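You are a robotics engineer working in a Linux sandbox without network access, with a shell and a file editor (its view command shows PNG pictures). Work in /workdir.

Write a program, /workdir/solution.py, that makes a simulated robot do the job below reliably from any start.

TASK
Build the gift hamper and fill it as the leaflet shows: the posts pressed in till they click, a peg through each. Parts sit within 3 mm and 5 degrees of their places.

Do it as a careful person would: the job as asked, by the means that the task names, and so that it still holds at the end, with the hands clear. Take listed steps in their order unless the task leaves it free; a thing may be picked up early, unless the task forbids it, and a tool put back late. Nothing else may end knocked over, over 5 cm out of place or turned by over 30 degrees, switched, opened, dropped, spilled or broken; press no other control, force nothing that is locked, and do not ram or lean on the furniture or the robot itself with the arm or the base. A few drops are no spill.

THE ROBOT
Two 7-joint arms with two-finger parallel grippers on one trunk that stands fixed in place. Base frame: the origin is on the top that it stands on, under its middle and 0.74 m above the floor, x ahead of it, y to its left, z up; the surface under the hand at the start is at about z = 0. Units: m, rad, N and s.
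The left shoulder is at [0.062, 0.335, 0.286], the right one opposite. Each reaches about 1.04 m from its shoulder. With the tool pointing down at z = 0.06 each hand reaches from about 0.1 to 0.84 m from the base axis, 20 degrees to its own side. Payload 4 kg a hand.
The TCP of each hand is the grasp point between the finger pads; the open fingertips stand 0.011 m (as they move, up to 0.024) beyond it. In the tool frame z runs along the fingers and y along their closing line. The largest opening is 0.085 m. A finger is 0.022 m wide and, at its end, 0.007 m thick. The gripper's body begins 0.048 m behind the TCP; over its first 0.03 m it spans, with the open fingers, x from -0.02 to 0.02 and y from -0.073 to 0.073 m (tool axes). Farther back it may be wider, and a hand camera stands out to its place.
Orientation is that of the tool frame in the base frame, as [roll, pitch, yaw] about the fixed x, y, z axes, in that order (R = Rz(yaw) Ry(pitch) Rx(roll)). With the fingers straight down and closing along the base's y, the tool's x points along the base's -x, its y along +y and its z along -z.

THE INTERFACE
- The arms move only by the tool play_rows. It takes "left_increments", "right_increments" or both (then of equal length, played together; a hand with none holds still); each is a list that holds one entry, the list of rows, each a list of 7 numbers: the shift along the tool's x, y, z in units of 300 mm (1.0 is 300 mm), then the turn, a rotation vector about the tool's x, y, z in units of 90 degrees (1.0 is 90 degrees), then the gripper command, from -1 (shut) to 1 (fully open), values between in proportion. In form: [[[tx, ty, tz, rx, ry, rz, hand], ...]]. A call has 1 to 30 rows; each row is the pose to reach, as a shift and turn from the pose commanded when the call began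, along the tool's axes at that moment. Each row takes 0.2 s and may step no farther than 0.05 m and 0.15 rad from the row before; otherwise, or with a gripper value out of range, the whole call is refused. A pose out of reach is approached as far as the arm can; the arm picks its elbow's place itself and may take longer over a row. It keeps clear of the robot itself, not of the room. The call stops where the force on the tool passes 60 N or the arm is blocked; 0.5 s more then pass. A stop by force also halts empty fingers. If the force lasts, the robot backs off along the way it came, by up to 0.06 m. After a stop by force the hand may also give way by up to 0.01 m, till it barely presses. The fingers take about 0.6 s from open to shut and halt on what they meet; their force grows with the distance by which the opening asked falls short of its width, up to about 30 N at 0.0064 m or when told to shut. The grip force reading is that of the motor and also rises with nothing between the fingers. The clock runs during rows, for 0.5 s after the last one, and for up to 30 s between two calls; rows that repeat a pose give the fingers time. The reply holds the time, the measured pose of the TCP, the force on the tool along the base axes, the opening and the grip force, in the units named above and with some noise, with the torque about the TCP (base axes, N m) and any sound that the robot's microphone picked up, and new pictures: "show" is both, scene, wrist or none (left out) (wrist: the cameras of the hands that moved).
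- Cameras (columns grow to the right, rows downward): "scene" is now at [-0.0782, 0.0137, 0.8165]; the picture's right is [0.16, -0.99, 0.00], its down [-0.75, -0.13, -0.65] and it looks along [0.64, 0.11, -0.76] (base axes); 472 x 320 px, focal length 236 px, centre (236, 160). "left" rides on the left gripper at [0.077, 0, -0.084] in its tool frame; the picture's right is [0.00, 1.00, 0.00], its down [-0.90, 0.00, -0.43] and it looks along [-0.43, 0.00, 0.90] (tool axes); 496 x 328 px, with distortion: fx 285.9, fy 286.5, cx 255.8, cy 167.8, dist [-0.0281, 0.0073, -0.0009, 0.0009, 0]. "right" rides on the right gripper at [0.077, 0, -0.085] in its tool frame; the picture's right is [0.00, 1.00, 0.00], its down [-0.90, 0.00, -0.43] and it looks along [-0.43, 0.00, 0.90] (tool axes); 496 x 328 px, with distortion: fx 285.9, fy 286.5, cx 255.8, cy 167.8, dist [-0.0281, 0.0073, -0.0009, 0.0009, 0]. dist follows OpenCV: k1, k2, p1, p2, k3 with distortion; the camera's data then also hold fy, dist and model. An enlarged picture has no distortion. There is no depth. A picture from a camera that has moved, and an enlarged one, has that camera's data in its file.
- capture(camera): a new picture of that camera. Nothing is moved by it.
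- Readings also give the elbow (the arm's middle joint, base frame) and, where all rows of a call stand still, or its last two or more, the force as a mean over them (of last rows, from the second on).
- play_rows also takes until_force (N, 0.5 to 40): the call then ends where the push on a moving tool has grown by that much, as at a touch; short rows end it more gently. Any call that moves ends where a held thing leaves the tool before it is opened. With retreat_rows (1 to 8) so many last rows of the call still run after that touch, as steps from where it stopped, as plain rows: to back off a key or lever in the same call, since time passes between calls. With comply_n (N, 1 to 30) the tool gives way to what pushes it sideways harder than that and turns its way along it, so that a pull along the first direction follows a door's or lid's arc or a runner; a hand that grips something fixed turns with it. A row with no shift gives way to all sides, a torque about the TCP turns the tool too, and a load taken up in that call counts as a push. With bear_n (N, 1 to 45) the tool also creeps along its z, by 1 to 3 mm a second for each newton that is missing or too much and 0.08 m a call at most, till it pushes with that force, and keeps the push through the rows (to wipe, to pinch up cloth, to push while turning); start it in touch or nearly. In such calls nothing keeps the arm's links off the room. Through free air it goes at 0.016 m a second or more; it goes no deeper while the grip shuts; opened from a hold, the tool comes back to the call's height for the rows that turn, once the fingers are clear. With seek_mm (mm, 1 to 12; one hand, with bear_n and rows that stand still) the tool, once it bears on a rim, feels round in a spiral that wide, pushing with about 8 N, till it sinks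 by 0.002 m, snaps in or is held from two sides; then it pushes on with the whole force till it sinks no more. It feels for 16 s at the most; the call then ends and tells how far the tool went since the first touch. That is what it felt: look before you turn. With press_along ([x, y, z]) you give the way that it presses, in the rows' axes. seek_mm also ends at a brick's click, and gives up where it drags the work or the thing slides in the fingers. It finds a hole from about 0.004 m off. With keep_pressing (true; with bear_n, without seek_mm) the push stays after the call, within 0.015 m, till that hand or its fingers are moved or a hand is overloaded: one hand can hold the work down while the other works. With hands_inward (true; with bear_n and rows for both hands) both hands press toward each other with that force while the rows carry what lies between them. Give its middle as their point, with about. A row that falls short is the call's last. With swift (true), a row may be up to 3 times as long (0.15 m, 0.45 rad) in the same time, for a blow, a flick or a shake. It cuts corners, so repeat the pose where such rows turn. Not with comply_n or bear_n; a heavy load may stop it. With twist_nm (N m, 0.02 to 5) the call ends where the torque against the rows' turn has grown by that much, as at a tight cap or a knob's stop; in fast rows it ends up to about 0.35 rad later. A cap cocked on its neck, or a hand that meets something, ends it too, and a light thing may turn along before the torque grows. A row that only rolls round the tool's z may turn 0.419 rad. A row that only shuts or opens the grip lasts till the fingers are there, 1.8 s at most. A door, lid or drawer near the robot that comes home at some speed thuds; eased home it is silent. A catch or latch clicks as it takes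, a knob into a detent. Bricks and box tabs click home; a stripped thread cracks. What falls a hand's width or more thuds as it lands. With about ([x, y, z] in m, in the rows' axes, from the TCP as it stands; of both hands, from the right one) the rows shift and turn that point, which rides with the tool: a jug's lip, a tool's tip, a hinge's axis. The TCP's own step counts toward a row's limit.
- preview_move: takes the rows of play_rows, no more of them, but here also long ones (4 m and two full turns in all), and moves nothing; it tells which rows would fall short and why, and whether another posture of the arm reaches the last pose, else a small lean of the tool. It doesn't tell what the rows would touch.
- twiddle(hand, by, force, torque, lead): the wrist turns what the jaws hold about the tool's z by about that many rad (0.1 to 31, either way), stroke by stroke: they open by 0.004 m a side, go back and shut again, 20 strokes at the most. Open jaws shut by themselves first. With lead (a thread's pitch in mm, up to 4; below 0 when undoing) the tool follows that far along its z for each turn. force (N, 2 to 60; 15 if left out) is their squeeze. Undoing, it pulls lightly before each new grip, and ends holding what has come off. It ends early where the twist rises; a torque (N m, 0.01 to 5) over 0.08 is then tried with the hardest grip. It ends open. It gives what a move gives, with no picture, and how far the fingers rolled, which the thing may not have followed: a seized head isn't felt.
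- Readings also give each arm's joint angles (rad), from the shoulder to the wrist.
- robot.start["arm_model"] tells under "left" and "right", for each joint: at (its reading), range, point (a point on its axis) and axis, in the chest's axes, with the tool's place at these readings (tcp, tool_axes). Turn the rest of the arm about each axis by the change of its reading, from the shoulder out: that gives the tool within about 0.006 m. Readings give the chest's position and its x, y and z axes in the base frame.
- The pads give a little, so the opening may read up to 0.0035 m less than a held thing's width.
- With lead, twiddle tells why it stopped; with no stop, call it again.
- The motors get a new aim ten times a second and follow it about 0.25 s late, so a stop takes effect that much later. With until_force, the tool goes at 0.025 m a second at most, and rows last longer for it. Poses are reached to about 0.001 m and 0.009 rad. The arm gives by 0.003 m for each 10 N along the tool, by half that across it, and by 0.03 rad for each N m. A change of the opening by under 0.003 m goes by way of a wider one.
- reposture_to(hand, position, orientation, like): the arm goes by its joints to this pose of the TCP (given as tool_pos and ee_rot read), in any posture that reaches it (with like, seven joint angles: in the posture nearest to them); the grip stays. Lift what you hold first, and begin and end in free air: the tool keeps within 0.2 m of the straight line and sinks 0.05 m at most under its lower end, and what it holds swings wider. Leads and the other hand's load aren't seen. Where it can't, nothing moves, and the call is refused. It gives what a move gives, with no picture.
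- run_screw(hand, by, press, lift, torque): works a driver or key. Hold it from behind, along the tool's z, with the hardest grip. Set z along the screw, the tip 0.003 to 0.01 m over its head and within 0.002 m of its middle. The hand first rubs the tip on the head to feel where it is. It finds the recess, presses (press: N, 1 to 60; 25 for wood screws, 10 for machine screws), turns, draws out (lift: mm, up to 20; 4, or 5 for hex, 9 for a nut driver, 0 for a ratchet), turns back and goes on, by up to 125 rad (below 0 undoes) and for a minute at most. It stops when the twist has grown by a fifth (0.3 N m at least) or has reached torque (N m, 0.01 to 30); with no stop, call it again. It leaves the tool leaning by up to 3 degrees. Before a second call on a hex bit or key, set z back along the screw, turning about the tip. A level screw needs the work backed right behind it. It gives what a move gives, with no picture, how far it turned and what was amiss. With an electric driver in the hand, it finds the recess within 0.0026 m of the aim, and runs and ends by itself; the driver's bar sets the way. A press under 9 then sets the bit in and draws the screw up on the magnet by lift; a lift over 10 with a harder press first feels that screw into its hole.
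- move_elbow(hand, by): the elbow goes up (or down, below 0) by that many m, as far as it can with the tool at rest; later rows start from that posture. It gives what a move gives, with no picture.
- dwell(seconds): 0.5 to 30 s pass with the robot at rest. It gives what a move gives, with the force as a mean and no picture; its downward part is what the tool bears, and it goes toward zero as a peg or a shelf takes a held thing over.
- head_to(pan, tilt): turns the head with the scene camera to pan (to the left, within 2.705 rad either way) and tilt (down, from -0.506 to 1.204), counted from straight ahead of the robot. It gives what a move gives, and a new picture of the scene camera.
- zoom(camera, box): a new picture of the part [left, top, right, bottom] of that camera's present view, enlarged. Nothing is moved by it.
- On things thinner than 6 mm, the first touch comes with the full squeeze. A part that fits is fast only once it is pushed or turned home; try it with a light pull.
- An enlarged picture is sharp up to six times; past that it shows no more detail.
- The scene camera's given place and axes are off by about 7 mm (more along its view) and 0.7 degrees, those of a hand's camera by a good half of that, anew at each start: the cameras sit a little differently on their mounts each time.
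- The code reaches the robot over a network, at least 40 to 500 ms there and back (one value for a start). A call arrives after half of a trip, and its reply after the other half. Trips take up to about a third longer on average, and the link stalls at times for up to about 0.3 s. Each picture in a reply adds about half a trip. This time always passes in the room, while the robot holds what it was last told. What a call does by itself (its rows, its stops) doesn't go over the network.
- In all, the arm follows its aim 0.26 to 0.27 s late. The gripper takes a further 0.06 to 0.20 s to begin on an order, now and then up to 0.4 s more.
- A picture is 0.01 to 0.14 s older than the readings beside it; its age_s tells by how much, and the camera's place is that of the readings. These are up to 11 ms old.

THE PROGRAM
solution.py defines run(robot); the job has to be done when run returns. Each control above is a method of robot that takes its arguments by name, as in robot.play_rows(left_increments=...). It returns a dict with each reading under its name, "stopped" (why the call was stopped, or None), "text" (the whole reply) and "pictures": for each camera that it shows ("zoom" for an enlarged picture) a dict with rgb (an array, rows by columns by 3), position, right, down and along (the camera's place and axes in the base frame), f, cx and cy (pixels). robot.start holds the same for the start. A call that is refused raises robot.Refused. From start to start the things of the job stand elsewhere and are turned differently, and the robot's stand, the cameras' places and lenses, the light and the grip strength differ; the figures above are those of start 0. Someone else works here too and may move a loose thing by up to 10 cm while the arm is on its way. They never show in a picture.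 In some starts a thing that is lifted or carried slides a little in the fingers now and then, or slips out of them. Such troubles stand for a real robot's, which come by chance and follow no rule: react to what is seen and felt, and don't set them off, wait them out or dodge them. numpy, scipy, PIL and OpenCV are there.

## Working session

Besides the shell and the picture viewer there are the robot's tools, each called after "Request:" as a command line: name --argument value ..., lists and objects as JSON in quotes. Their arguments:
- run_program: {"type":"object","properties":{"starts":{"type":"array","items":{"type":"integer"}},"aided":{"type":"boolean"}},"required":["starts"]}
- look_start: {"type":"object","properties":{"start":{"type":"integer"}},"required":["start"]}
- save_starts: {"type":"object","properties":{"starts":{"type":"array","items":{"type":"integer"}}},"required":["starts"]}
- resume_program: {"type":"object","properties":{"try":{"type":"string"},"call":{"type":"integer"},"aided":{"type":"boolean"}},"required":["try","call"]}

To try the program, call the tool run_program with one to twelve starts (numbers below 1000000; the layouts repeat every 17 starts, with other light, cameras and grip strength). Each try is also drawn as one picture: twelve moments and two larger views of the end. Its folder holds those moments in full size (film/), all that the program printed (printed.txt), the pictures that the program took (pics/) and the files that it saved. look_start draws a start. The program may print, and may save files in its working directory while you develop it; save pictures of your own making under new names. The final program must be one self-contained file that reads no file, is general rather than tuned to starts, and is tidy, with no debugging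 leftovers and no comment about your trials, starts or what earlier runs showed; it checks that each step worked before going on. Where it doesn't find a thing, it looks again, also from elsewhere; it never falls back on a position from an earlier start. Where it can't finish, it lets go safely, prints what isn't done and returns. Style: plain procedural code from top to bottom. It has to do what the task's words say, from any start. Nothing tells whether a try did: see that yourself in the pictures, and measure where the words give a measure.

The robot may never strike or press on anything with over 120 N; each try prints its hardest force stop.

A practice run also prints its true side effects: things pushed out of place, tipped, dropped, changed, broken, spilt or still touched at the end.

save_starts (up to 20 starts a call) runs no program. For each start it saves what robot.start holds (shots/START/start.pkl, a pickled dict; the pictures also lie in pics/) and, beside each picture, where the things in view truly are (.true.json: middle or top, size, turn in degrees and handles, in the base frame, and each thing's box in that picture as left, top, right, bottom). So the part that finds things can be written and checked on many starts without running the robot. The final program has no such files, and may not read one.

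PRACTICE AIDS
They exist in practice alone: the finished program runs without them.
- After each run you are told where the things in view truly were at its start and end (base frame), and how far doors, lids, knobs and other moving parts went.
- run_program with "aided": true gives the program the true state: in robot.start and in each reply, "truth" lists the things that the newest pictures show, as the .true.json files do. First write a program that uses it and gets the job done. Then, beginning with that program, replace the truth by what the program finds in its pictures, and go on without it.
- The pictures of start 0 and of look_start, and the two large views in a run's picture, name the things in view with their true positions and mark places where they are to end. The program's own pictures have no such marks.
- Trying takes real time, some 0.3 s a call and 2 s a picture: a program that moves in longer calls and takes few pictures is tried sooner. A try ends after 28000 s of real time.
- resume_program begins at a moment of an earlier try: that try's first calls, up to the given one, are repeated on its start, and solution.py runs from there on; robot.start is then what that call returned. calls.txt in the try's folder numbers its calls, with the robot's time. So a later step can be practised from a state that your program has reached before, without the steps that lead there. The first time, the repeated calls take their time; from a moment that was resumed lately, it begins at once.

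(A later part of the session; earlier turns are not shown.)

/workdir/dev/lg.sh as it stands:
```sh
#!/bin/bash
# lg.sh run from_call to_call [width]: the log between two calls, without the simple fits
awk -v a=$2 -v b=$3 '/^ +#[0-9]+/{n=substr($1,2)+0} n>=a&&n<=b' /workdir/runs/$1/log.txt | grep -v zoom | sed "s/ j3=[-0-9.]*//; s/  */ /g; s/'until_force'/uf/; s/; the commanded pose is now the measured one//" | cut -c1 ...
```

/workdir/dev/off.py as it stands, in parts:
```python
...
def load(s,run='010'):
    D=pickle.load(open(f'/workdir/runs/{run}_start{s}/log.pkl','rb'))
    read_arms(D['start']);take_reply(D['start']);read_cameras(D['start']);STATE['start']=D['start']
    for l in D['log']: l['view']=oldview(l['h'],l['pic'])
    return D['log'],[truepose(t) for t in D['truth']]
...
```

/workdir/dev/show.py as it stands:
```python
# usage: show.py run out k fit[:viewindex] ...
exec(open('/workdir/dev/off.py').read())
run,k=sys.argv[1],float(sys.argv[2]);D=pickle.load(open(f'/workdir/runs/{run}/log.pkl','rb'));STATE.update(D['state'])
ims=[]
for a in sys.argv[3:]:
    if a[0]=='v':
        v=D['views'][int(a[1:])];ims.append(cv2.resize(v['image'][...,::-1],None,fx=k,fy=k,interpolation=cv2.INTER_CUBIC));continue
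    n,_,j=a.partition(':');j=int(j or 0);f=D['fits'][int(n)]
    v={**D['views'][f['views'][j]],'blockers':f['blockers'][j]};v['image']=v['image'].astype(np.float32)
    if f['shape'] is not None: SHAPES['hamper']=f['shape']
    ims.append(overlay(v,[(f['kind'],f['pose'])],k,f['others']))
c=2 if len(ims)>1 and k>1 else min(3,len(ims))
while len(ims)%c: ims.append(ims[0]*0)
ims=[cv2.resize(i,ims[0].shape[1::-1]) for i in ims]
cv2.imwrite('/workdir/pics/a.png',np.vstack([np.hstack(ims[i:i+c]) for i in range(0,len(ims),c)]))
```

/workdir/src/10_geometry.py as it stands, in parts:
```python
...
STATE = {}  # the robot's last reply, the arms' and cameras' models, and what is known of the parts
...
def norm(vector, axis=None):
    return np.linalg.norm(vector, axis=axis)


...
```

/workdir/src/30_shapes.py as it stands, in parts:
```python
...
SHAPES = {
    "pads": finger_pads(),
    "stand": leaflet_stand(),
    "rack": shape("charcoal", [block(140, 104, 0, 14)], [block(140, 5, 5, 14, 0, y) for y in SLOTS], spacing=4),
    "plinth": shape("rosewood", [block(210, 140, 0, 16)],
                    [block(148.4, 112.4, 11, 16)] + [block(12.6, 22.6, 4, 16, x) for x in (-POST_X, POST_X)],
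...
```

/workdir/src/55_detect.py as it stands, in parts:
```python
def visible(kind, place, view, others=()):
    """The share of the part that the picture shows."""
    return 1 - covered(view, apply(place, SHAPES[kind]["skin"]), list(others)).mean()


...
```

View /workdir/pics/a.png

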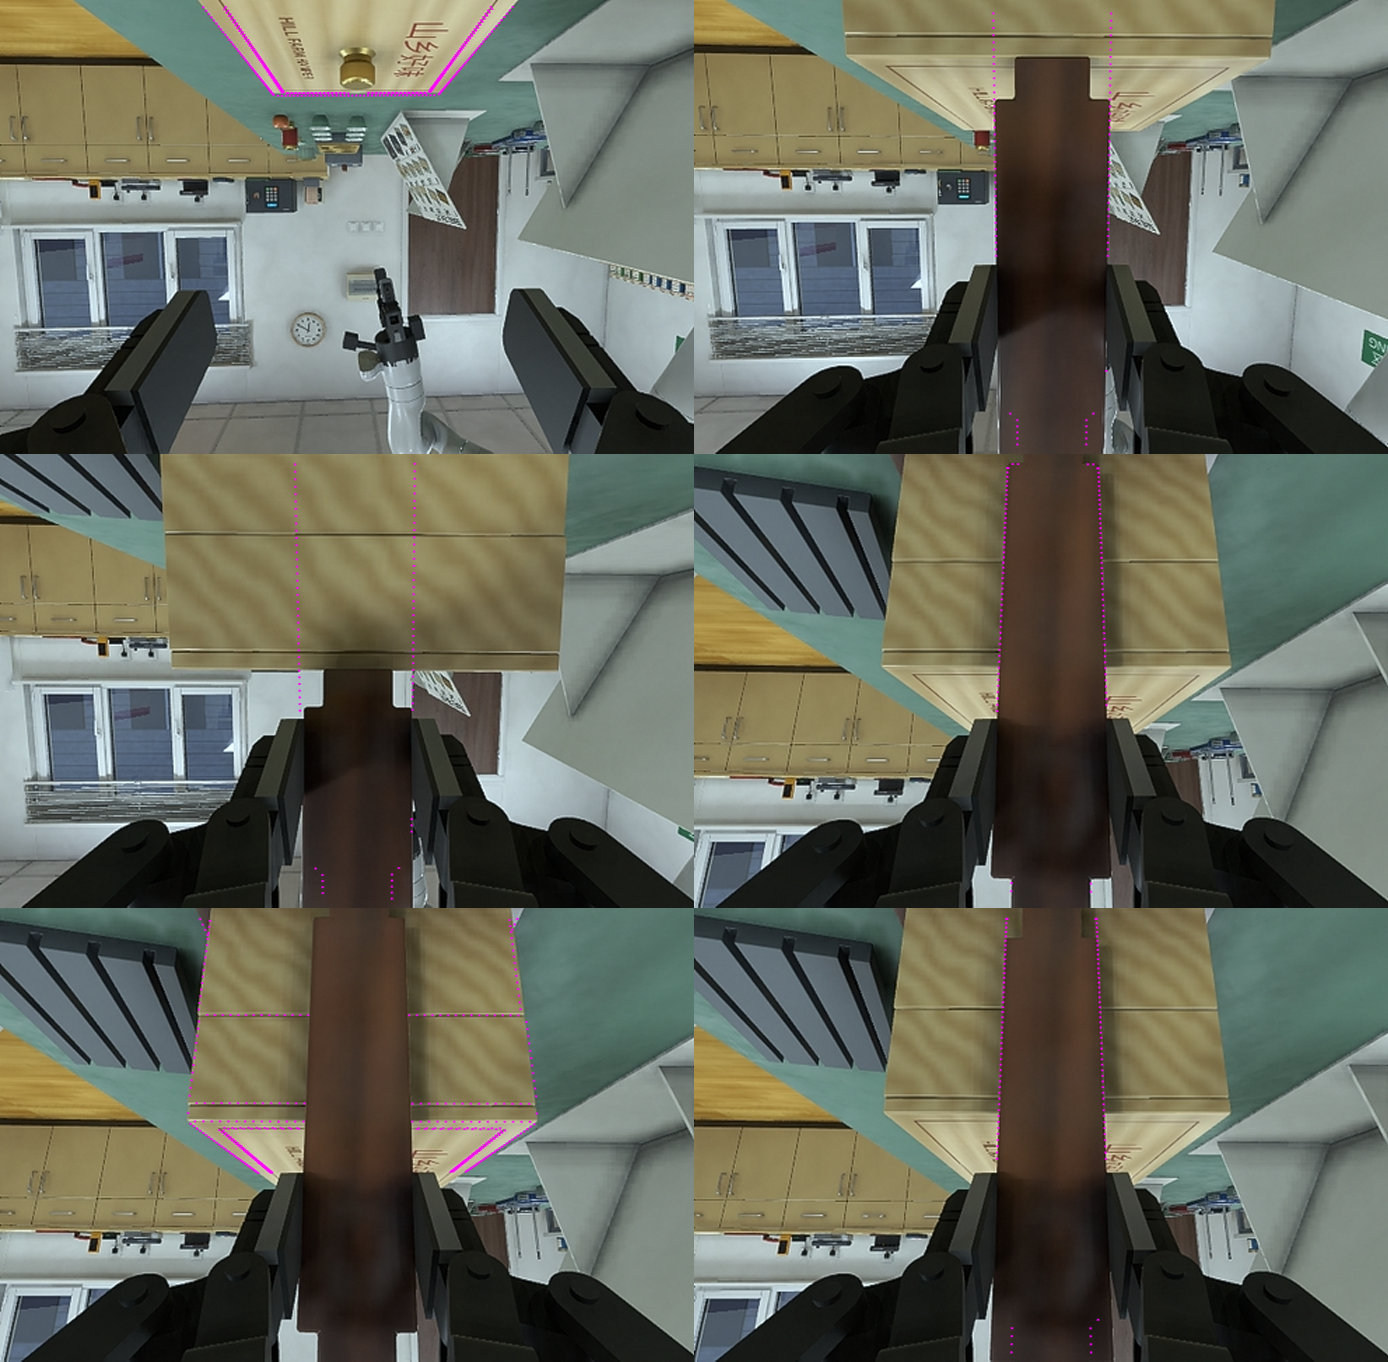

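```bash
cd /workdir; export OMP_NUM_THREADS=1 OPENBLAS_NUM_THREADS=1; dev/lg.sh 019_start108 779 825 150 | grep -v "#"; python3 dev/show.py 019_start108 1.4 462 464 466 467
```

```text
 fit[458] post v[781] su=0.02 col=0.54 d=[-0. 0.01 0. ] [ 0. 0. -0.] at [ 571.5 -122.4 40.3]
 fit[459] post v[781] su=0.02 col=0.54 d=[-0. 0.01 0.02] [ 0. 0.2 -0. ] at [ 571.5 -122.4 40.3]
 fit[460] post v[781] su=0.03 col=0.55 d=[-0.4 -0.06 -3.47] [-0.1 16.8 -0.2] at [ 571.6 -122.8 36.8]
 > let_go cpu 192
 missing before []
 > survey cpu 192
 missing after []
STEP 14 post call 796 cpu 194
 > choose post cpu 194
 > overview cpu 195
 fit[461] hamper v[800] su=0.86 col=1.00 d=[-0.6 -0.04 -1.41] [ 0.3 -0.5 -1.9] at [568.5 130.8 -1.4]
 > take post right cost=0.8 open=46 grasp=[31.06 -0. 26.72] [ -0. -2641.6 -0. ] cpu 195
 fit[462] post v[805] su=0.26 col=0.59 d=[-1.28 -0.04 0. ] [ 0. -0. -1.9] at [ 572.2 -119. 0. ]
 ! SETBACK in take the post is not where it was
 > recover cpu 195
 missing before ['post']
 > survey cpu 195
 missing after []
STEP 14 post call 818 cpu 198
 > choose post cpu 198
 > overview cpu 199
 fit[463] hamper v[823] su=0.93 col=1.00 d=[-0.21 -0.94 -1.06] [-0.2 -1.8 -2.7] at [568.5 131.4 -1.1]
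 > take post right cost=0.2 open=46 grasp=[36.55 -0. 25.16] [ -0. -2341.6 -0. ] cpu 199
```

View /workdir/pics/a.png

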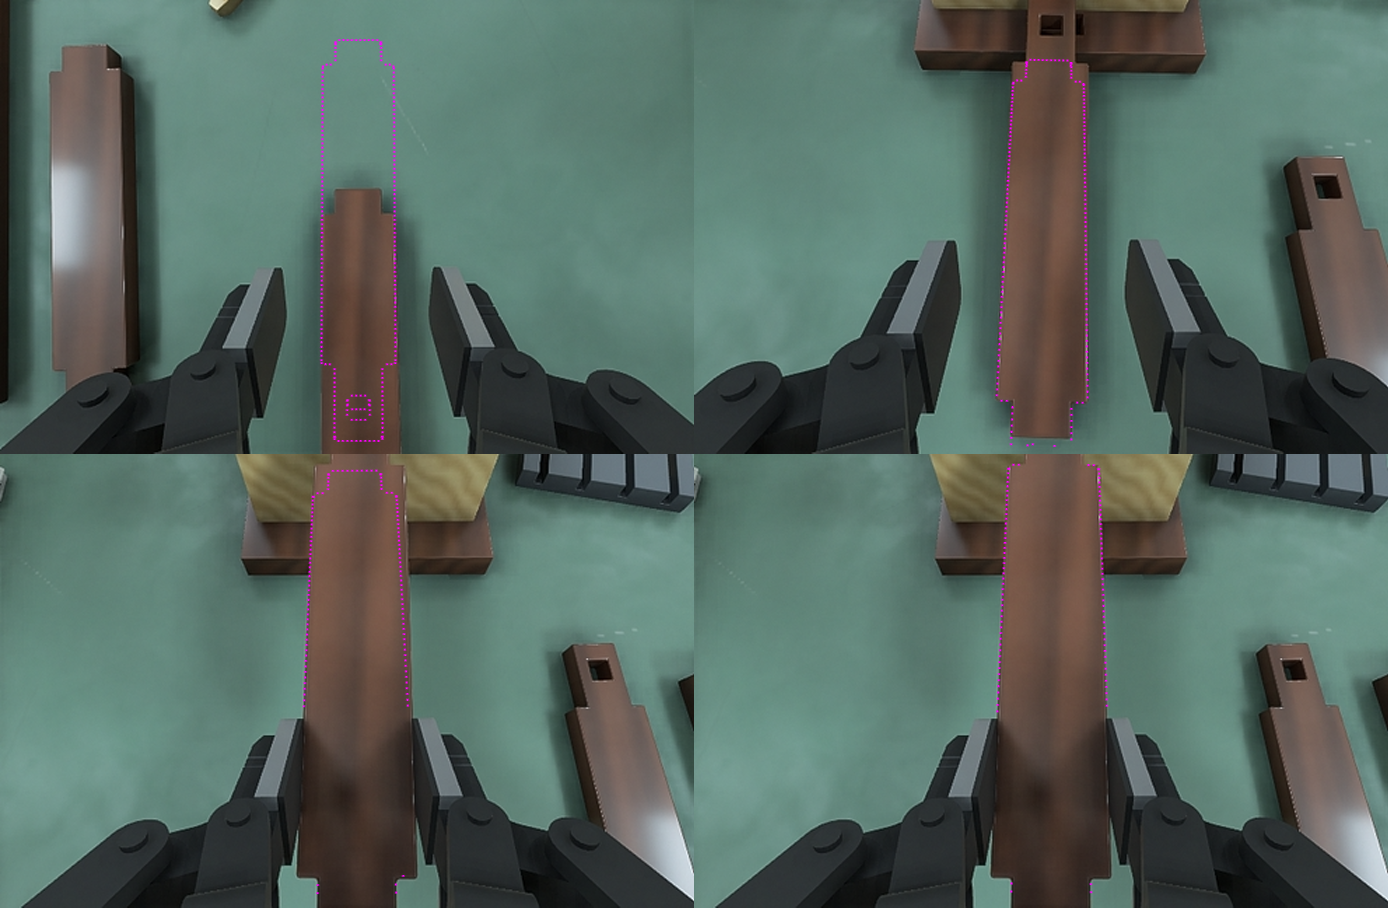

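```bash
cd /workdir; dev/lg.sh 019_start108 1104 1130 150 | grep -v "^ #11[01]" | tail -22; python3 - <<'E'
import re,glob,collections,numpy as np
S=collections.defaultdict(list);H=collections.defaultdict(list)
for f in sorted(glob.glob('/workdir/runs/01[6-9]_*/log.txt')):
    mode=None;cnt=0
    for l in open(f):
        if l.startswith(' > take'): mode='take';cnt=0
        elif l.startswith(' > overview'): mode='ov'
        elif l.startswith(' >') : mode=None if not l.startswith(' > take') else mode
        m=re.match(r'  fit\[\d+\] (.*) v\[(.*)\] su=(\S+) col=(\S+) d=\[(.*?)\]',l)
        if m and mode=='take' and cnt<2: S[m[1],cnt].append((float(m[3]),f[14:-8]));cnt+=1
        if m and mode=='ov' and m[1]=='hamper': H[0].append((np.linalg.norm(np.array(m[5].split(),float)[:2]).round(1),float(m[3]),f[14:-8],m[2]));mode=None
for k in sorted(S):
    v=sorted(S[k]);print(k,len(v),np.median([a for a,b in v]),[a for a,b in v[:7]])
print(sorted(H[0])[::-1][:14])
E
```

```text
 #1121 t=2110 l n=14 [678.7 18. 270.9] F [-0.3, -0.5, -0.5] T [0.04, -0.01, 0.0] o=34.1/31
 #1122 t=2114 l n=14 [611.6 175.2 271.2] F [0.2, -0.7, -0.2] T [0.03, 0.02, 0.0] o=34.1/31
 #1123 t=2117 l n=13 [566.2 238.4 189.2] F [-1.5, 1.9, 24.5] T [-0.49, 0.09, -0.1] o=34.1/32
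 fit[596] post v[1124] su=0.36 col=0.71 d=[-0.02 0.25 0.32] [-0. 0.4 -1.3] at [567.2 221.7 158.7]
 fit[597] post v[1124] su=0.37 col=0.76 d=[0.12 0.34 1.37] [-0. 15.6 -6.4] at [567.1 220.7 158.8]
 fit[598] post v[1124] su=0.41 col=0.82 d=[-0.06 0.4 1.7 ] [-0. 53.4 -8.3] at [567.1 220.3 158.6]
 LOAD moved 0.8mm 5mrad [-0.57 0.02 0.52] [0.1 0.8 5.1]
 #1125 t=2119 l n=5 [567.4 246.6 139.9] F [-0.8, 9.8, 18.0] T [-0.45, -0.02, -0.04] o=34.1/32
 fit[599] post v[1126] su=0.10 col=0.27 d=[-0. -0.09 -0.02] [ 0. -0. 0.2] at [568.3 231.5 108.8]
 fit[600] post v[1126] su=0.08 col=0.27 d=[ 0.02 -0.14 -0.01] [0.1 0.2 1. ] at [568.4 231.5 108.9]
 fit[601] post v[1126] su=0.09 col=0.25 d=[ 0.87 -0.08 1.94] [ 0. 68.8 0.9] at [568.4 229.5 109.7]
 ! SETBACK in aim_at_seat the post does not lie in the fingers as it should
 ! SETBACK in seat_part the post does not lie in the fingers as it should
 > recover cpu 228
 > put_aside cpu 228
 > set_down cpu 229
 #1127 t=2123 l n=15 [563.2 277.7 251.6] F [0.1, 0.1, -0.3] T [-0.02, 0.01, 0.02] o=34.1/32
 #1128 t=2126 l n=14 [566.8 356.6 261.5] F [-0.5, 0.2, 0.1] T [-0.03, -0.01, 0.01] o=34.1/32
 #1129 t=2130 l n=14 [569.5 390.9 67.4] F [0.2, -0.9, -0.6] T [-0.03, 0.02, 0.02] o=34.1/32
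 fit[602] post v[1130] su=0.01 col=0.41 d=[ 0. 0. -0.] [-0. -0. -0.] at [568.9 359.5 52.1]
 fit[603] post v[1130] su=0.01 col=0.41 d=[ 0. 0. -0.] [-0. -0. -0.] at [568.9 359.5 52.1]
 fit[604] post v[1130] su=0.01 col=0.41 d=[ 0. 0. -0.01] [-0. -0.1 -0. ] at [568.9 359.5 52.1]
('blue bar', 0) 14 0.83 [0.8, 0.8, 0.82, 0.82, 0.83, 0.83, 0.83]
('blue bar', 1) 14 0.755 [0.7, 0.7, 0.73, 0.73, 0.74, 0.74, 0.75]
('dark jar', 0) 48 0.795 [0.01, 0.74, 0.75, 0.75, 0.75, 0.76, 0.76]
('dark jar', 1) 47 0.82 [0.04, 0.74, 0.76, 0.77, 0.77, 0.78, 0.78]
('deep tray', 0) 25 0.96 [0.88, 0.92, 0.93, 0.94, 0.94, 0.95, 0.95]
('deep tray', 1) 25 0.94 [0.19, 0.77, 0.85, 0.86, 0.91, 0.93, 0.93]
('green bar', 0) 19 0.64 [0.45, 0.45, 0.47, 0.48, 0.55, 0.57, 0.57]
('green bar', 1) 19 0.72 [0.57, 0.59, 0.6, 0.63, 0.65, 0.66, 0.66]
('lid', 0) 14 0.96 [0.83, 0.88, 0.93, 0.95, 0.96, 0.96, 0.96]
('lid', 1) 14 0.945 [0.68, 0.84, 0.87, 0.88, 0.89, 0.92, 0.94]
('long divider', 0) 30 0.93 [0.87, 0.88, 0.89, 0.91, 0.91, 0.92, 0.92]
('long divider', 1) 30 0.895 [0.78, 0.8, 0.81, 0.82, 0.83, 0.85, 0.86]
('pale jar', 0) 48 0.745 [0.59, 0.62, 0.63, 0.65, 0.65, 0.68, 0.69]
('pale jar', 1) 48 0.77 [0.02, 0.64, 0.64, 0.68, 0.68, 0.68, 0.69]
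('peg', 0) 23 0.92 [0.8, 0.86, 0.89, 0.89, 0.89, 0.9, 0.9]
('peg', 1) 23 0.92 [0.01, 0.87, 0.88, 0.89, 0.9, 0.9, 0.91]
('plain divider', 0) 43 0.95 [0.89, 0.92, 0.93, 0.93, 0.93, 0.94, 0.94]
('plain divider', 1) 43 0.94 [0.81, 0.82, 0.83, 0.84, 0.86, 0.87, 0.87]
('post', 0) 55 0.93 [0.26, 0.38, 0.41, 0.72, 0.91, 0.91, 0.91]
('post', 1) 51 0.92 [0.08, 0.38, 0.49, 0.82, 0.87, 0.88, 0.9]
('rail', 0) 10 0.905 [0.87, 0.87, 0.87, 0.9, 0.9, 0.91, 0.91]
('rail', 1) 10 0.905 [0.89, 0.9, 0.9, 0.9, 0.9, 0.91, 0.91]
('red bar', 0) 38 0.83 [0.56, 0.6, 0.64, 0.64, 0.65, 0.65, 0.66]
('red bar', 1) 38 0.75 [0.15, 0.5, 0.54, 0.54, 0.55, 0.56, 0.56]
('shallow tray', 0) 26 0.97 [0.15, 0.9, 0.94, 0.95, 0.95, 0.95, 0.96]
('shallow tray', 1) 25 0.94 [0.85, 0.86, 0.89, 0.9, 0.92, 0.93, 0.93]
('short divider', 0) 24 0.94 [0.82, 0.85, 0.9, 0.92, 0.93, 0.93, 0.93]
('short divider', 1) 24 0.875 [0.64, 0.7, 0.75, 0.76, 0.78, 0.79, 0.8]
[(np.float64(6.7), 0.68, '018_start12', '807'), (np.float64(5.9), 0.81, '019_start108', '760'), (np.float64(5.4), 0.67, '018_start12', '706'), (np.float64(4.1), 0.69, '018_start12', '759'), (np.float64(3.9), 0.53, '018_start12', '910'), (np.float64(3.1), 0.9, '018_start4', '821'), (np.float64(2.9), 0.9, '017_start4', '473'), (np.float64(2.8), 0.83, '016_start4', '255'), (np.float64(2.6), 0.91, '019_start105', '772'), (np.float64(2.6), 0.89, '017_start13', '146'), (np.float64(2.5), 0.96, '017_start14', '135'), (np.float64(2.4), 0.75, '019_start102', '95'), (np.float64(2.3), 0.95, '017_start4', '173'), (np.float64(2.2), 0.88, '019_start105', '843')]
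```

```bash
cd /workdir; export OMP_NUM_THREADS=1 OPENBLAS_NUM_THREADS=1; cat dev/off.py | head -30; cat > dev/t25.py <<'E'
exec(open('/workdir/dev/off.py').read())
import re
for run in sys.argv[1:]:
    D=pickle.load(open(f'/workdir/runs/{run}/log.pkl','rb'));STATE.update(D['state']);mode=None;out=[]
    for l in open(f'/workdir/runs/{run}/log.txt'):
        if l.startswith('STEP'): step=l.split()[1]
        if l.startswith(' > overview'): mode='ov'
        m=re.match(r'  fit\[(\d+)\] hamper v\[(.*)\] su=(\S+) col=(\S+) d=\[(.*?)\]',l)
        if m and mode:
            mode=None;f=D['fits'][int(m[1])];SHAPES['hamper']=f['shape'];v={**D['views'][f['views'][0]],'blockers':f['blockers'][0]}
            out.append(f"{step}:{visible('hamper',f['pose'],v):.2f}/{np.linalg.norm(np.array(m[5].split(),float)[:2]):.1f}")
    print(run,*out);del D
E
python3 dev/t25.py 019_start100 019_start102 019_start105 019_start108 018_start12
```

```text
import pickle,glob,sys,time
for f in sorted(glob.glob('/workdir/src/*.py')): exec(compile(open(f).read(),f,'exec'))
np.set_printoptions(suppress=True,linewidth=200)
NAMES={'hamper plinth':'plinth','deep hamper tray':'deep tray','shallow hamper tray':'shallow tray','long notched divider':'long divider','short notched divider':'short divider','plain divider':'plain divider','small dark honey jar':'dark jar','small pale honey jar':'pale jar','red tea bar':'red bar','green tea bar':'green bar','blue tea bar':'blue bar','hamper lid':'lid','bamboo peg':'peg','hamper handle rail':'rail'}
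def truepose(t):
    k=NAMES.get(t['name'],t['name'])
    return k,flat(t['centre'][0],t['centre'][1],t['foot_top_z'][0],np.radians(t['yaw']+(90 if 'bar' in k else 0)))
def oldview(h,pic):
    v=as_view(h,pic)
    if 'dist' in pic:
        lens,plain=(np.array([[pic["f"],0,v['middle'][0]],[0,f,v['middle'][1]],[0,0,1]]) for f in (pic["fy"],pic["f"]))
        v['image']=cv2.undistort(v['image'],lens,np.array(pic["dist"]),None,plain)
    v['blockers']=blockers(h,v['tool']);return v
def load(s,run='010'):
    D=pickle.load(open(f'/workdir/runs/{run}_start{s}/log.pkl','rb'))
    read_arms(D['start']);take_reply(D['start']);read_cameras(D['start']);STATE['start']=D['start']
    for l in D['log']: l['view']=oldview(l['h'],l['pic'])
    return D['log'],[truepose(t) for t in D['truth']]
def overlay(view,parts,k=2,others=(),col=(255,0,255)):
    im=cv2.resize(np.clip(view['image'],0,255).astype(np.uint8)[...,::-1],None,fx=k,fy=k,interpolation=cv2.INTER_CUBIC)
    for i,(kind,p) in enumerate(parts):
        s=edge_samples(kind,p,view,list(others)+[q for j,q in enumerate(parts) if j!=i])
        for u in s['at']: cv2.circle(im,tuple(np.rint(((u+0.5)*k-0.5)*16).astype(int).tolist()),8,col,-1,cv2.LINE_AA,4)
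    return im
019_start100 0:1.00/0.9 1:1.00/0.2 2:1.00/0.3 3:1.00/0.2 4:1.00/0.0 5:0.98/0.2 6:0.99/0.2 6:0.96/1.0 7:0.99/0.4 8:0.98/0.2 9:0.98/0.1 10:1.00/0.2 11:1.00/0.4 12:0.99/0.2 12:0.99/0.4 13:1.00/1.5 14:0.03/2.0 15:0.56/0.2 16:1.00/1.4 17:0.40/0.4 17:0.42/1.2 18:0.57/1.2
019_start102 0:1.00/1.4 1:1.00/1.0 1:1.00/2.4 2:1.00/0.1 3:1.00/0.2 4:1.00/0.4 5:0.94/0.4 6:0.98/0.6 7:0.99/1.0 8:0.99/0.8 9:0.98/0.4 10:1.00/0.6 11:1.00/0.7 12:0.99/0.2 13:1.00/0.7 14:0.02/1.9 15:0.67/1.9 16:1.00/1.4 17:0.45/0.3 18:0.57/1.0
019_start105 0:1.00/1.3 1:1.00/0.8 2:1.00/0.3 3:1.00/0.4 4:1.00/0.5 5:0.98/0.5 6:0.99/0.6 7:1.00/0.7 8:0.99/0.4 9:0.98/0.2 10:1.00/0.6 11:1.00/0.1 12:0.99/0.3 13:1.00/2.6 14:0.05/2.2 14:0.90/0.5 14:0.89/1.3 14:0.90/0.9 14:0.89/1.0 14:0.90/0.5
019_start108 0:1.00/1.6 1:1.00/0.3 1:1.00/0.7 2:1.00/0.2 3:1.00/0.2 3:1.00/1.1 4:1.00/0.4 5:0.93/0.2 6:0.97/0.3 7:0.99/0.1 8:0.99/0.1 9:0.98/0.4 10:1.00/0.4 10:1.00/0.8 11:1.00/0.2 12:0.99/0.4 13:1.00/1.4 13:1.00/2.2 14:0.31/5.9 14:0.51/0.6 14:0.87/1.0 14:0.88/0.2 14:0.87/0.7 15:0.68/1.8 15:0.91/1.4 16:1.00/0.9 17:0.39/0.8 18:0.59/1.9
018_start12 0:0.99/0.7 1:1.00/1.1 2:1.00/0.2 3:1.00/0.5 4:1.00/0.3 5:0.94/0.2 6:0.98/0.3 7:0.99/0.6 8:0.99/0.9 9:0.99/0.1 10:1.00/0.3 11:1.00/0.4 12:0.99/0.5 13:1.00/1.8 14:0.35/5.4 14:0.36/4.1 14:0.35/6.7 14:0.89/1.8 14:0.88/3.9 14:0.88/1.7
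```

```bash
cd /workdir; for s in 100 101 102 103 104 105 106 107 108 109; do awk '/^STEP/{st=$2} (st==0||st==7||st==13)&&/> (enter|push_home|let_go)/{p=1} p&&/n=.*until_force/{printf "%s:%s ", st, gensub(/.*\[ *[-0-9.]+ +[-0-9.]+ +([-0-9.]+) *\] F.*/,"\\1",1) ($0~/stopped/?"s":""); p=0} /SEATED (deep|shallow|lid)/{printf "[%s] | ", gensub(/.*miss=([0-9.]+).*/,"\\1",1)}' runs/019_start$s/log.txt; echo; done; grep -n "STEP 13" runs/019_start103/log.txt; dev/lg.sh 019_start103 640 9999 170 | grep -A14 "> enter lid" | head -24
```

```text
0:76. 0:75.1 [0.4] | 1:43.3 7:111.4 7:110.2 [0.7] | 8:40.5 13:143.6s 13:141.9s 13:141.2 [0.7] | 14:26.6 
0:75.1 0:73.8 [1.2] | 1:43.9 7:113.4s 7:112.9s 7:113.3s 7:112.7 7:112.4s [0.7] | 8:40.3 13:143.6s 13:143.8s 13:142.6s 13:141.8s [0.8] | 14:25.2 
0:76.9s 0:76.8s [0.6] | 1:43.9 7:109.5s 7:109.5 [0.4] | 8:41. 13:138.2 13:137. [0.7] | 14:25.3 
0:75.2 0:73.4 [0.4] | 1:43. 7:111.1 7:111.s [0.7] | 8:39.5 13:140.3 13:140.3s 
0:74.6 0:73.7 [0.8] | 1:44.3 7:115.1s 7:114. 7:111.7 [0.9] | 8:39.6 13:139.8 13:138. [0.5] | 14:26.1 
0:76.4 0:75.6 [0.5] | 1:43.1 7:111.1s 7:111.s 7:105.3s 7:104.6s [0.5] | 8:40.3 13:144.1s 13:143.1s 13:142.3 13:141.7 [0.9] | 14:24.4 
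0:75.6 0:74.8 [0.6] | 1:45. 7:110.5 7:110.1 [0.2] | 8:40.4 13:141.4 13:140.2s [0.3] | 14:24.7 
0:77.7s 0:76.1 0:74.5 [1.1] | 1:44.8 7:114.4s 7:111.9 7:110.9 [0.9] | 8:39.1 13:138.4 13:137.7 [1.7] | 14:25.3 
0:75.6 0:74.2 [0.8] | 1:43.4 7:110.8 7:109.2 [1.0] | 8:39.7 13:143.1 13:143.2s 13:142.8s 13:141.1 [4.6] | 13:140.4 13:142.4 13:139.5 [0.8] | 14:26.3 
0:75.8 0:73.9 [0.5] | 1:44.4 7:111.2 7:110.5 [0.9] | 8:40. 13:140.4 13:138.6 [1.4] | 14:23.7 
1265:STEP 13 lid call 603 cpu 96
```

```bash
cd /workdir; dev/lg.sh 019_start103 615 640 190 | tail -32; echo; dev/lg.sh 019_start108 680 712 190 | grep -A32 "> enter" | grep -v "fit\[" | head -40
```

```text
 #620 t=1156 r n=9 [ 571.9 -112. 164.1] F [0.1, -0.4, -1.8] T [0.02, 0.01, -0.01] o=18.5/23
 #621 t=1158 r n=9 [518.3 110.9 180.4] F [-0.1, -0.6, -1.7] T [0.01, 0.01, -0.02] o=18.5/23
 fit[391] lid v[622] su=0.83 col=0.91 d=[-0.03 2.04 0.42] [ 0.6 -0.4 -4.9] at [519.3 111.1 143.8]
 fit[392] lid v[622] su=0.83 col=0.91 d=[-0.06 2.08 0.44] [ 1.4 -1.5 -5.7] at [519.3 111. 143.9]
 fit[393] lid v[622] su=0.83 col=0.91 d=[-0.06 2.08 0.44] [ 1.5 -1.5 -5.7] at [519.3 111. 143.9]
 LOAD moved 0.1mm 0mrad [-0.01 0.07 -0.01] [ 0.3 -0.1 -0.1]
 #623 t=1161 r n=4 [516.8 107.5 146.8] F [-0.3, 0.2, -1.4] T [-0.03, -0.01, 0.0] o=18.5/23
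 fit[394] lid v[624] su=0.85 col=0.91 d=[-0.03 2.03 0.42] [ 0.7 -0.3 -5.2] at [517.1 107.5 110. ]
 fit[395] lid v[624] su=0.85 col=0.91 d=[-0.05 2.07 0.44] [ 1.5 -1.3 -5.8] at [517.1 107.4 110.1]
 fit[396] lid v[624] su=0.85 col=0.91 d=[-0.05 2.07 0.44] [ 1.6 -1.3 -5.8] at [517.1 107.4 110.1]
 LOAD moved 0.0mm 0mrad [ 0. -0.01 0.01] [ 0.2 0.1 -0.3]
 fit[397] hamper v[608, 622, 624] su=0.67 col=1.00 d=[ 0.03 -0.11 -0.05] [ 0.1 -0.3 -0.3] at [517.9 107.4 -0. ]
 fit[398] shallow tray v[608, 622, 624] su=0.66 col=0.83 d=[-0. -0.01 0.01] [-0.2 0. 0.2] at [517.8 108.3 65. ]
 #625 t=1163 r n=2 [518.4 108.1 144.8] F [-0.8, 0.4, -2.3] T [-0.01, -0.02, 0.03] o=18.5/23
 #626 t=1164 r n=2 [518.3 108.9 144.5] F [-0.2, 0.7, -2.0] T [-0.04, -0.03, -0.05] o=18.5/23
 #627 t=1166 r n=2 [518.3 108.7 144.3] F [0.1, 0.6, -1.5] T [0.04, 0.03, -0.01] o=18.5/23
 #628 t=1167 r n=2 [519.4 107.9 144.5] F [-0.8, 0.7, -1.0] T [0.04, -0.02, -0.02] o=18.5/23
 lined up [ 0.21 0.44 -0.17] [ 5.6 -0.9 -0.3]
 > enter lid cpu 98
 #629 t=1169 r n=6 {uf: 3} [519.8 107.7 140.3] F [-1.0, -0.7, 0.3] T [-0.03, -0.07, -0.01] o=18.2/22
 > push_home lid cpu 98
 #630 t=1170 r n=2 {uf: 6} [519.9 107.7 140.3] F [0.2, 1.0, 1.1] T [-0.03, -0.03, -0.01] o=18.2/23 stopped in row 2 (right hand): UF
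 > let_go cpu 98
 #631 t=1172 r n=1 [519.9 107.7 140.2] F [-0.7, -0.7, 0.5] T [0.02, -0.02, 0.0] o=21.6/0
 #632 t=1174 r n=5 [520.7 107.1 199.6] F [-0.5, -0.3, -0.8] T [0.03, 0.03, 0.02] o=21.6/0
 > look_round cpu 98
 #633 t=1176 r n=9 [484. 97.9 252.9] F [0.5, 0.5, -0.6] T [0.02, -0.02, -0.01] o=21.6/0
 #634 t=1178 r n=1 [484.1 98. 252.6] F [0.0, -0.5, 0.7] T [0.0, 0.0, 0.0] o=85.2/0
 #636 t=1181 r n=11 [374.3 169.2 253. ] F [0.1, -0.7, 1.4] T [-0.02, 0.01, -0.02] o=85.2/0
 #637 t=1184 r move_elbow {'by': 0.1} [374.4 168.9 252.5] F [0.3, -0.1, -0.3] T [0.03, -0.01, 0.05] o=85.2/0 right hand out of reach, approached as far as the arm can: row 1
 #638 t=1187 r n=11 [468.7 40.3 225.8] F [0.2, 0.1, 0.2] T [0.02, -0.04, 0.0] o=85.2/0
 #639 t=1191 r move_elbow {'by': 0.1} [468.5 40.6 226. ] F [0.2, -0.6, 0.3] T [-0.01, 0.0, 0.01] o=85.2/0 right hand out of reach, approached as far as the arm can: row 1

 > enter lid cpu 157
 #686 t=1210 r n=6 {uf: 3} [566.4 127.9 142.8] F [-1.3, 0.9, -1.8] T [0.01, -0.02, 0.01] o=18.6/32 stopped in row 6 (right hand): UF
 > push_home lid cpu 157
 #687 t=1212 r n=3 {uf: 6} [566.4 127.9 141.1] F [-3.4, -1.0, 2.0] T [-0.01, -0.07, 0.0] o=18.6/32
 > let_go cpu 157
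 #688 t=1213 r n=1 [566.7 127.9 141.5] F [0.4, 0.1, 0.2] T [-0.01, -0.02, 0.01] o=21.6/0
 #689 t=1215 r n=5 [566. 127.7 198.5] F [0.2, 0.1, 1.0] T [0.01, -0.05, -0.01] o=21.6/0
 > look_round cpu 157
 #690 t=1217 r n=8 [542.9 118.1 251.7] F [-0.1, -0.5, -0.5] T [0.02, 0.01, 0.01] o=21.6/0
 #691 t=1218 r n=1 [542.3 117.8 251.3] F [0.2, 0.2, 0.2] T [0.01, -0.02, 0.01] o=85.2/0
 #693 t=1222 r n=11 [452.1 191.8 261.9] F [0.0, 0.3, 0.1] T [-0.04, -0.02, -0.06] o=85.2/0
 #694 t=1224 r move_elbow {'by': 0.1} [452.2 191.7 261.5] F [-0.2, 0.7, 0.1] T [-0.01, -0.01, -0.02] o=85.2/0 right hand out of reach, approached as far as the arm can: row 1
 #695 t=1226 r n=10 [521.4 59.7 228.7] F [-0.4, -0.2, -0.1] T [0.03, 0.02, -0.01] o=85.2/0
 #696 t=1230 r move_elbow {'by': 0.1} [521.3 60. 228.7] F [0.0, 0.0, -0.1] T [0.0, 0.02, -0.01] o=85.2/0 right hand out of reach, approached as far as the arm can: row 1
 #698 t=1233 r n=14 [423.6 160.9 229.1] F [-0.1, 0.6, 1.1] T [-0.01, -0.01, -0.01] o=85.2/0
 #699 t=1237 r n=14 [496.9 163.4 230.3] F [0.7, -0.3, 1.1] T [-0.01, 0.02, 0.03] o=85.2/0
 SEATED lid miss=4.6 [-0.15 -1.67 2.19] [-34. 3.6 -0.2]
 > recover cpu 160
 missing before []
 > survey cpu 160
 #701 t=1242 r n=10 [577.1 0.4 340.1] F [0.3, -0.6, 0.1] T [0.01, 0.0, 0.0] o=85.2/0
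 #703 t=1246 r n=12 [ 579.3 -280.3 339.4] F [-0.1, 0.2, 0.3] T [0.01, 0.02, 0.0] o=85.2/0
```

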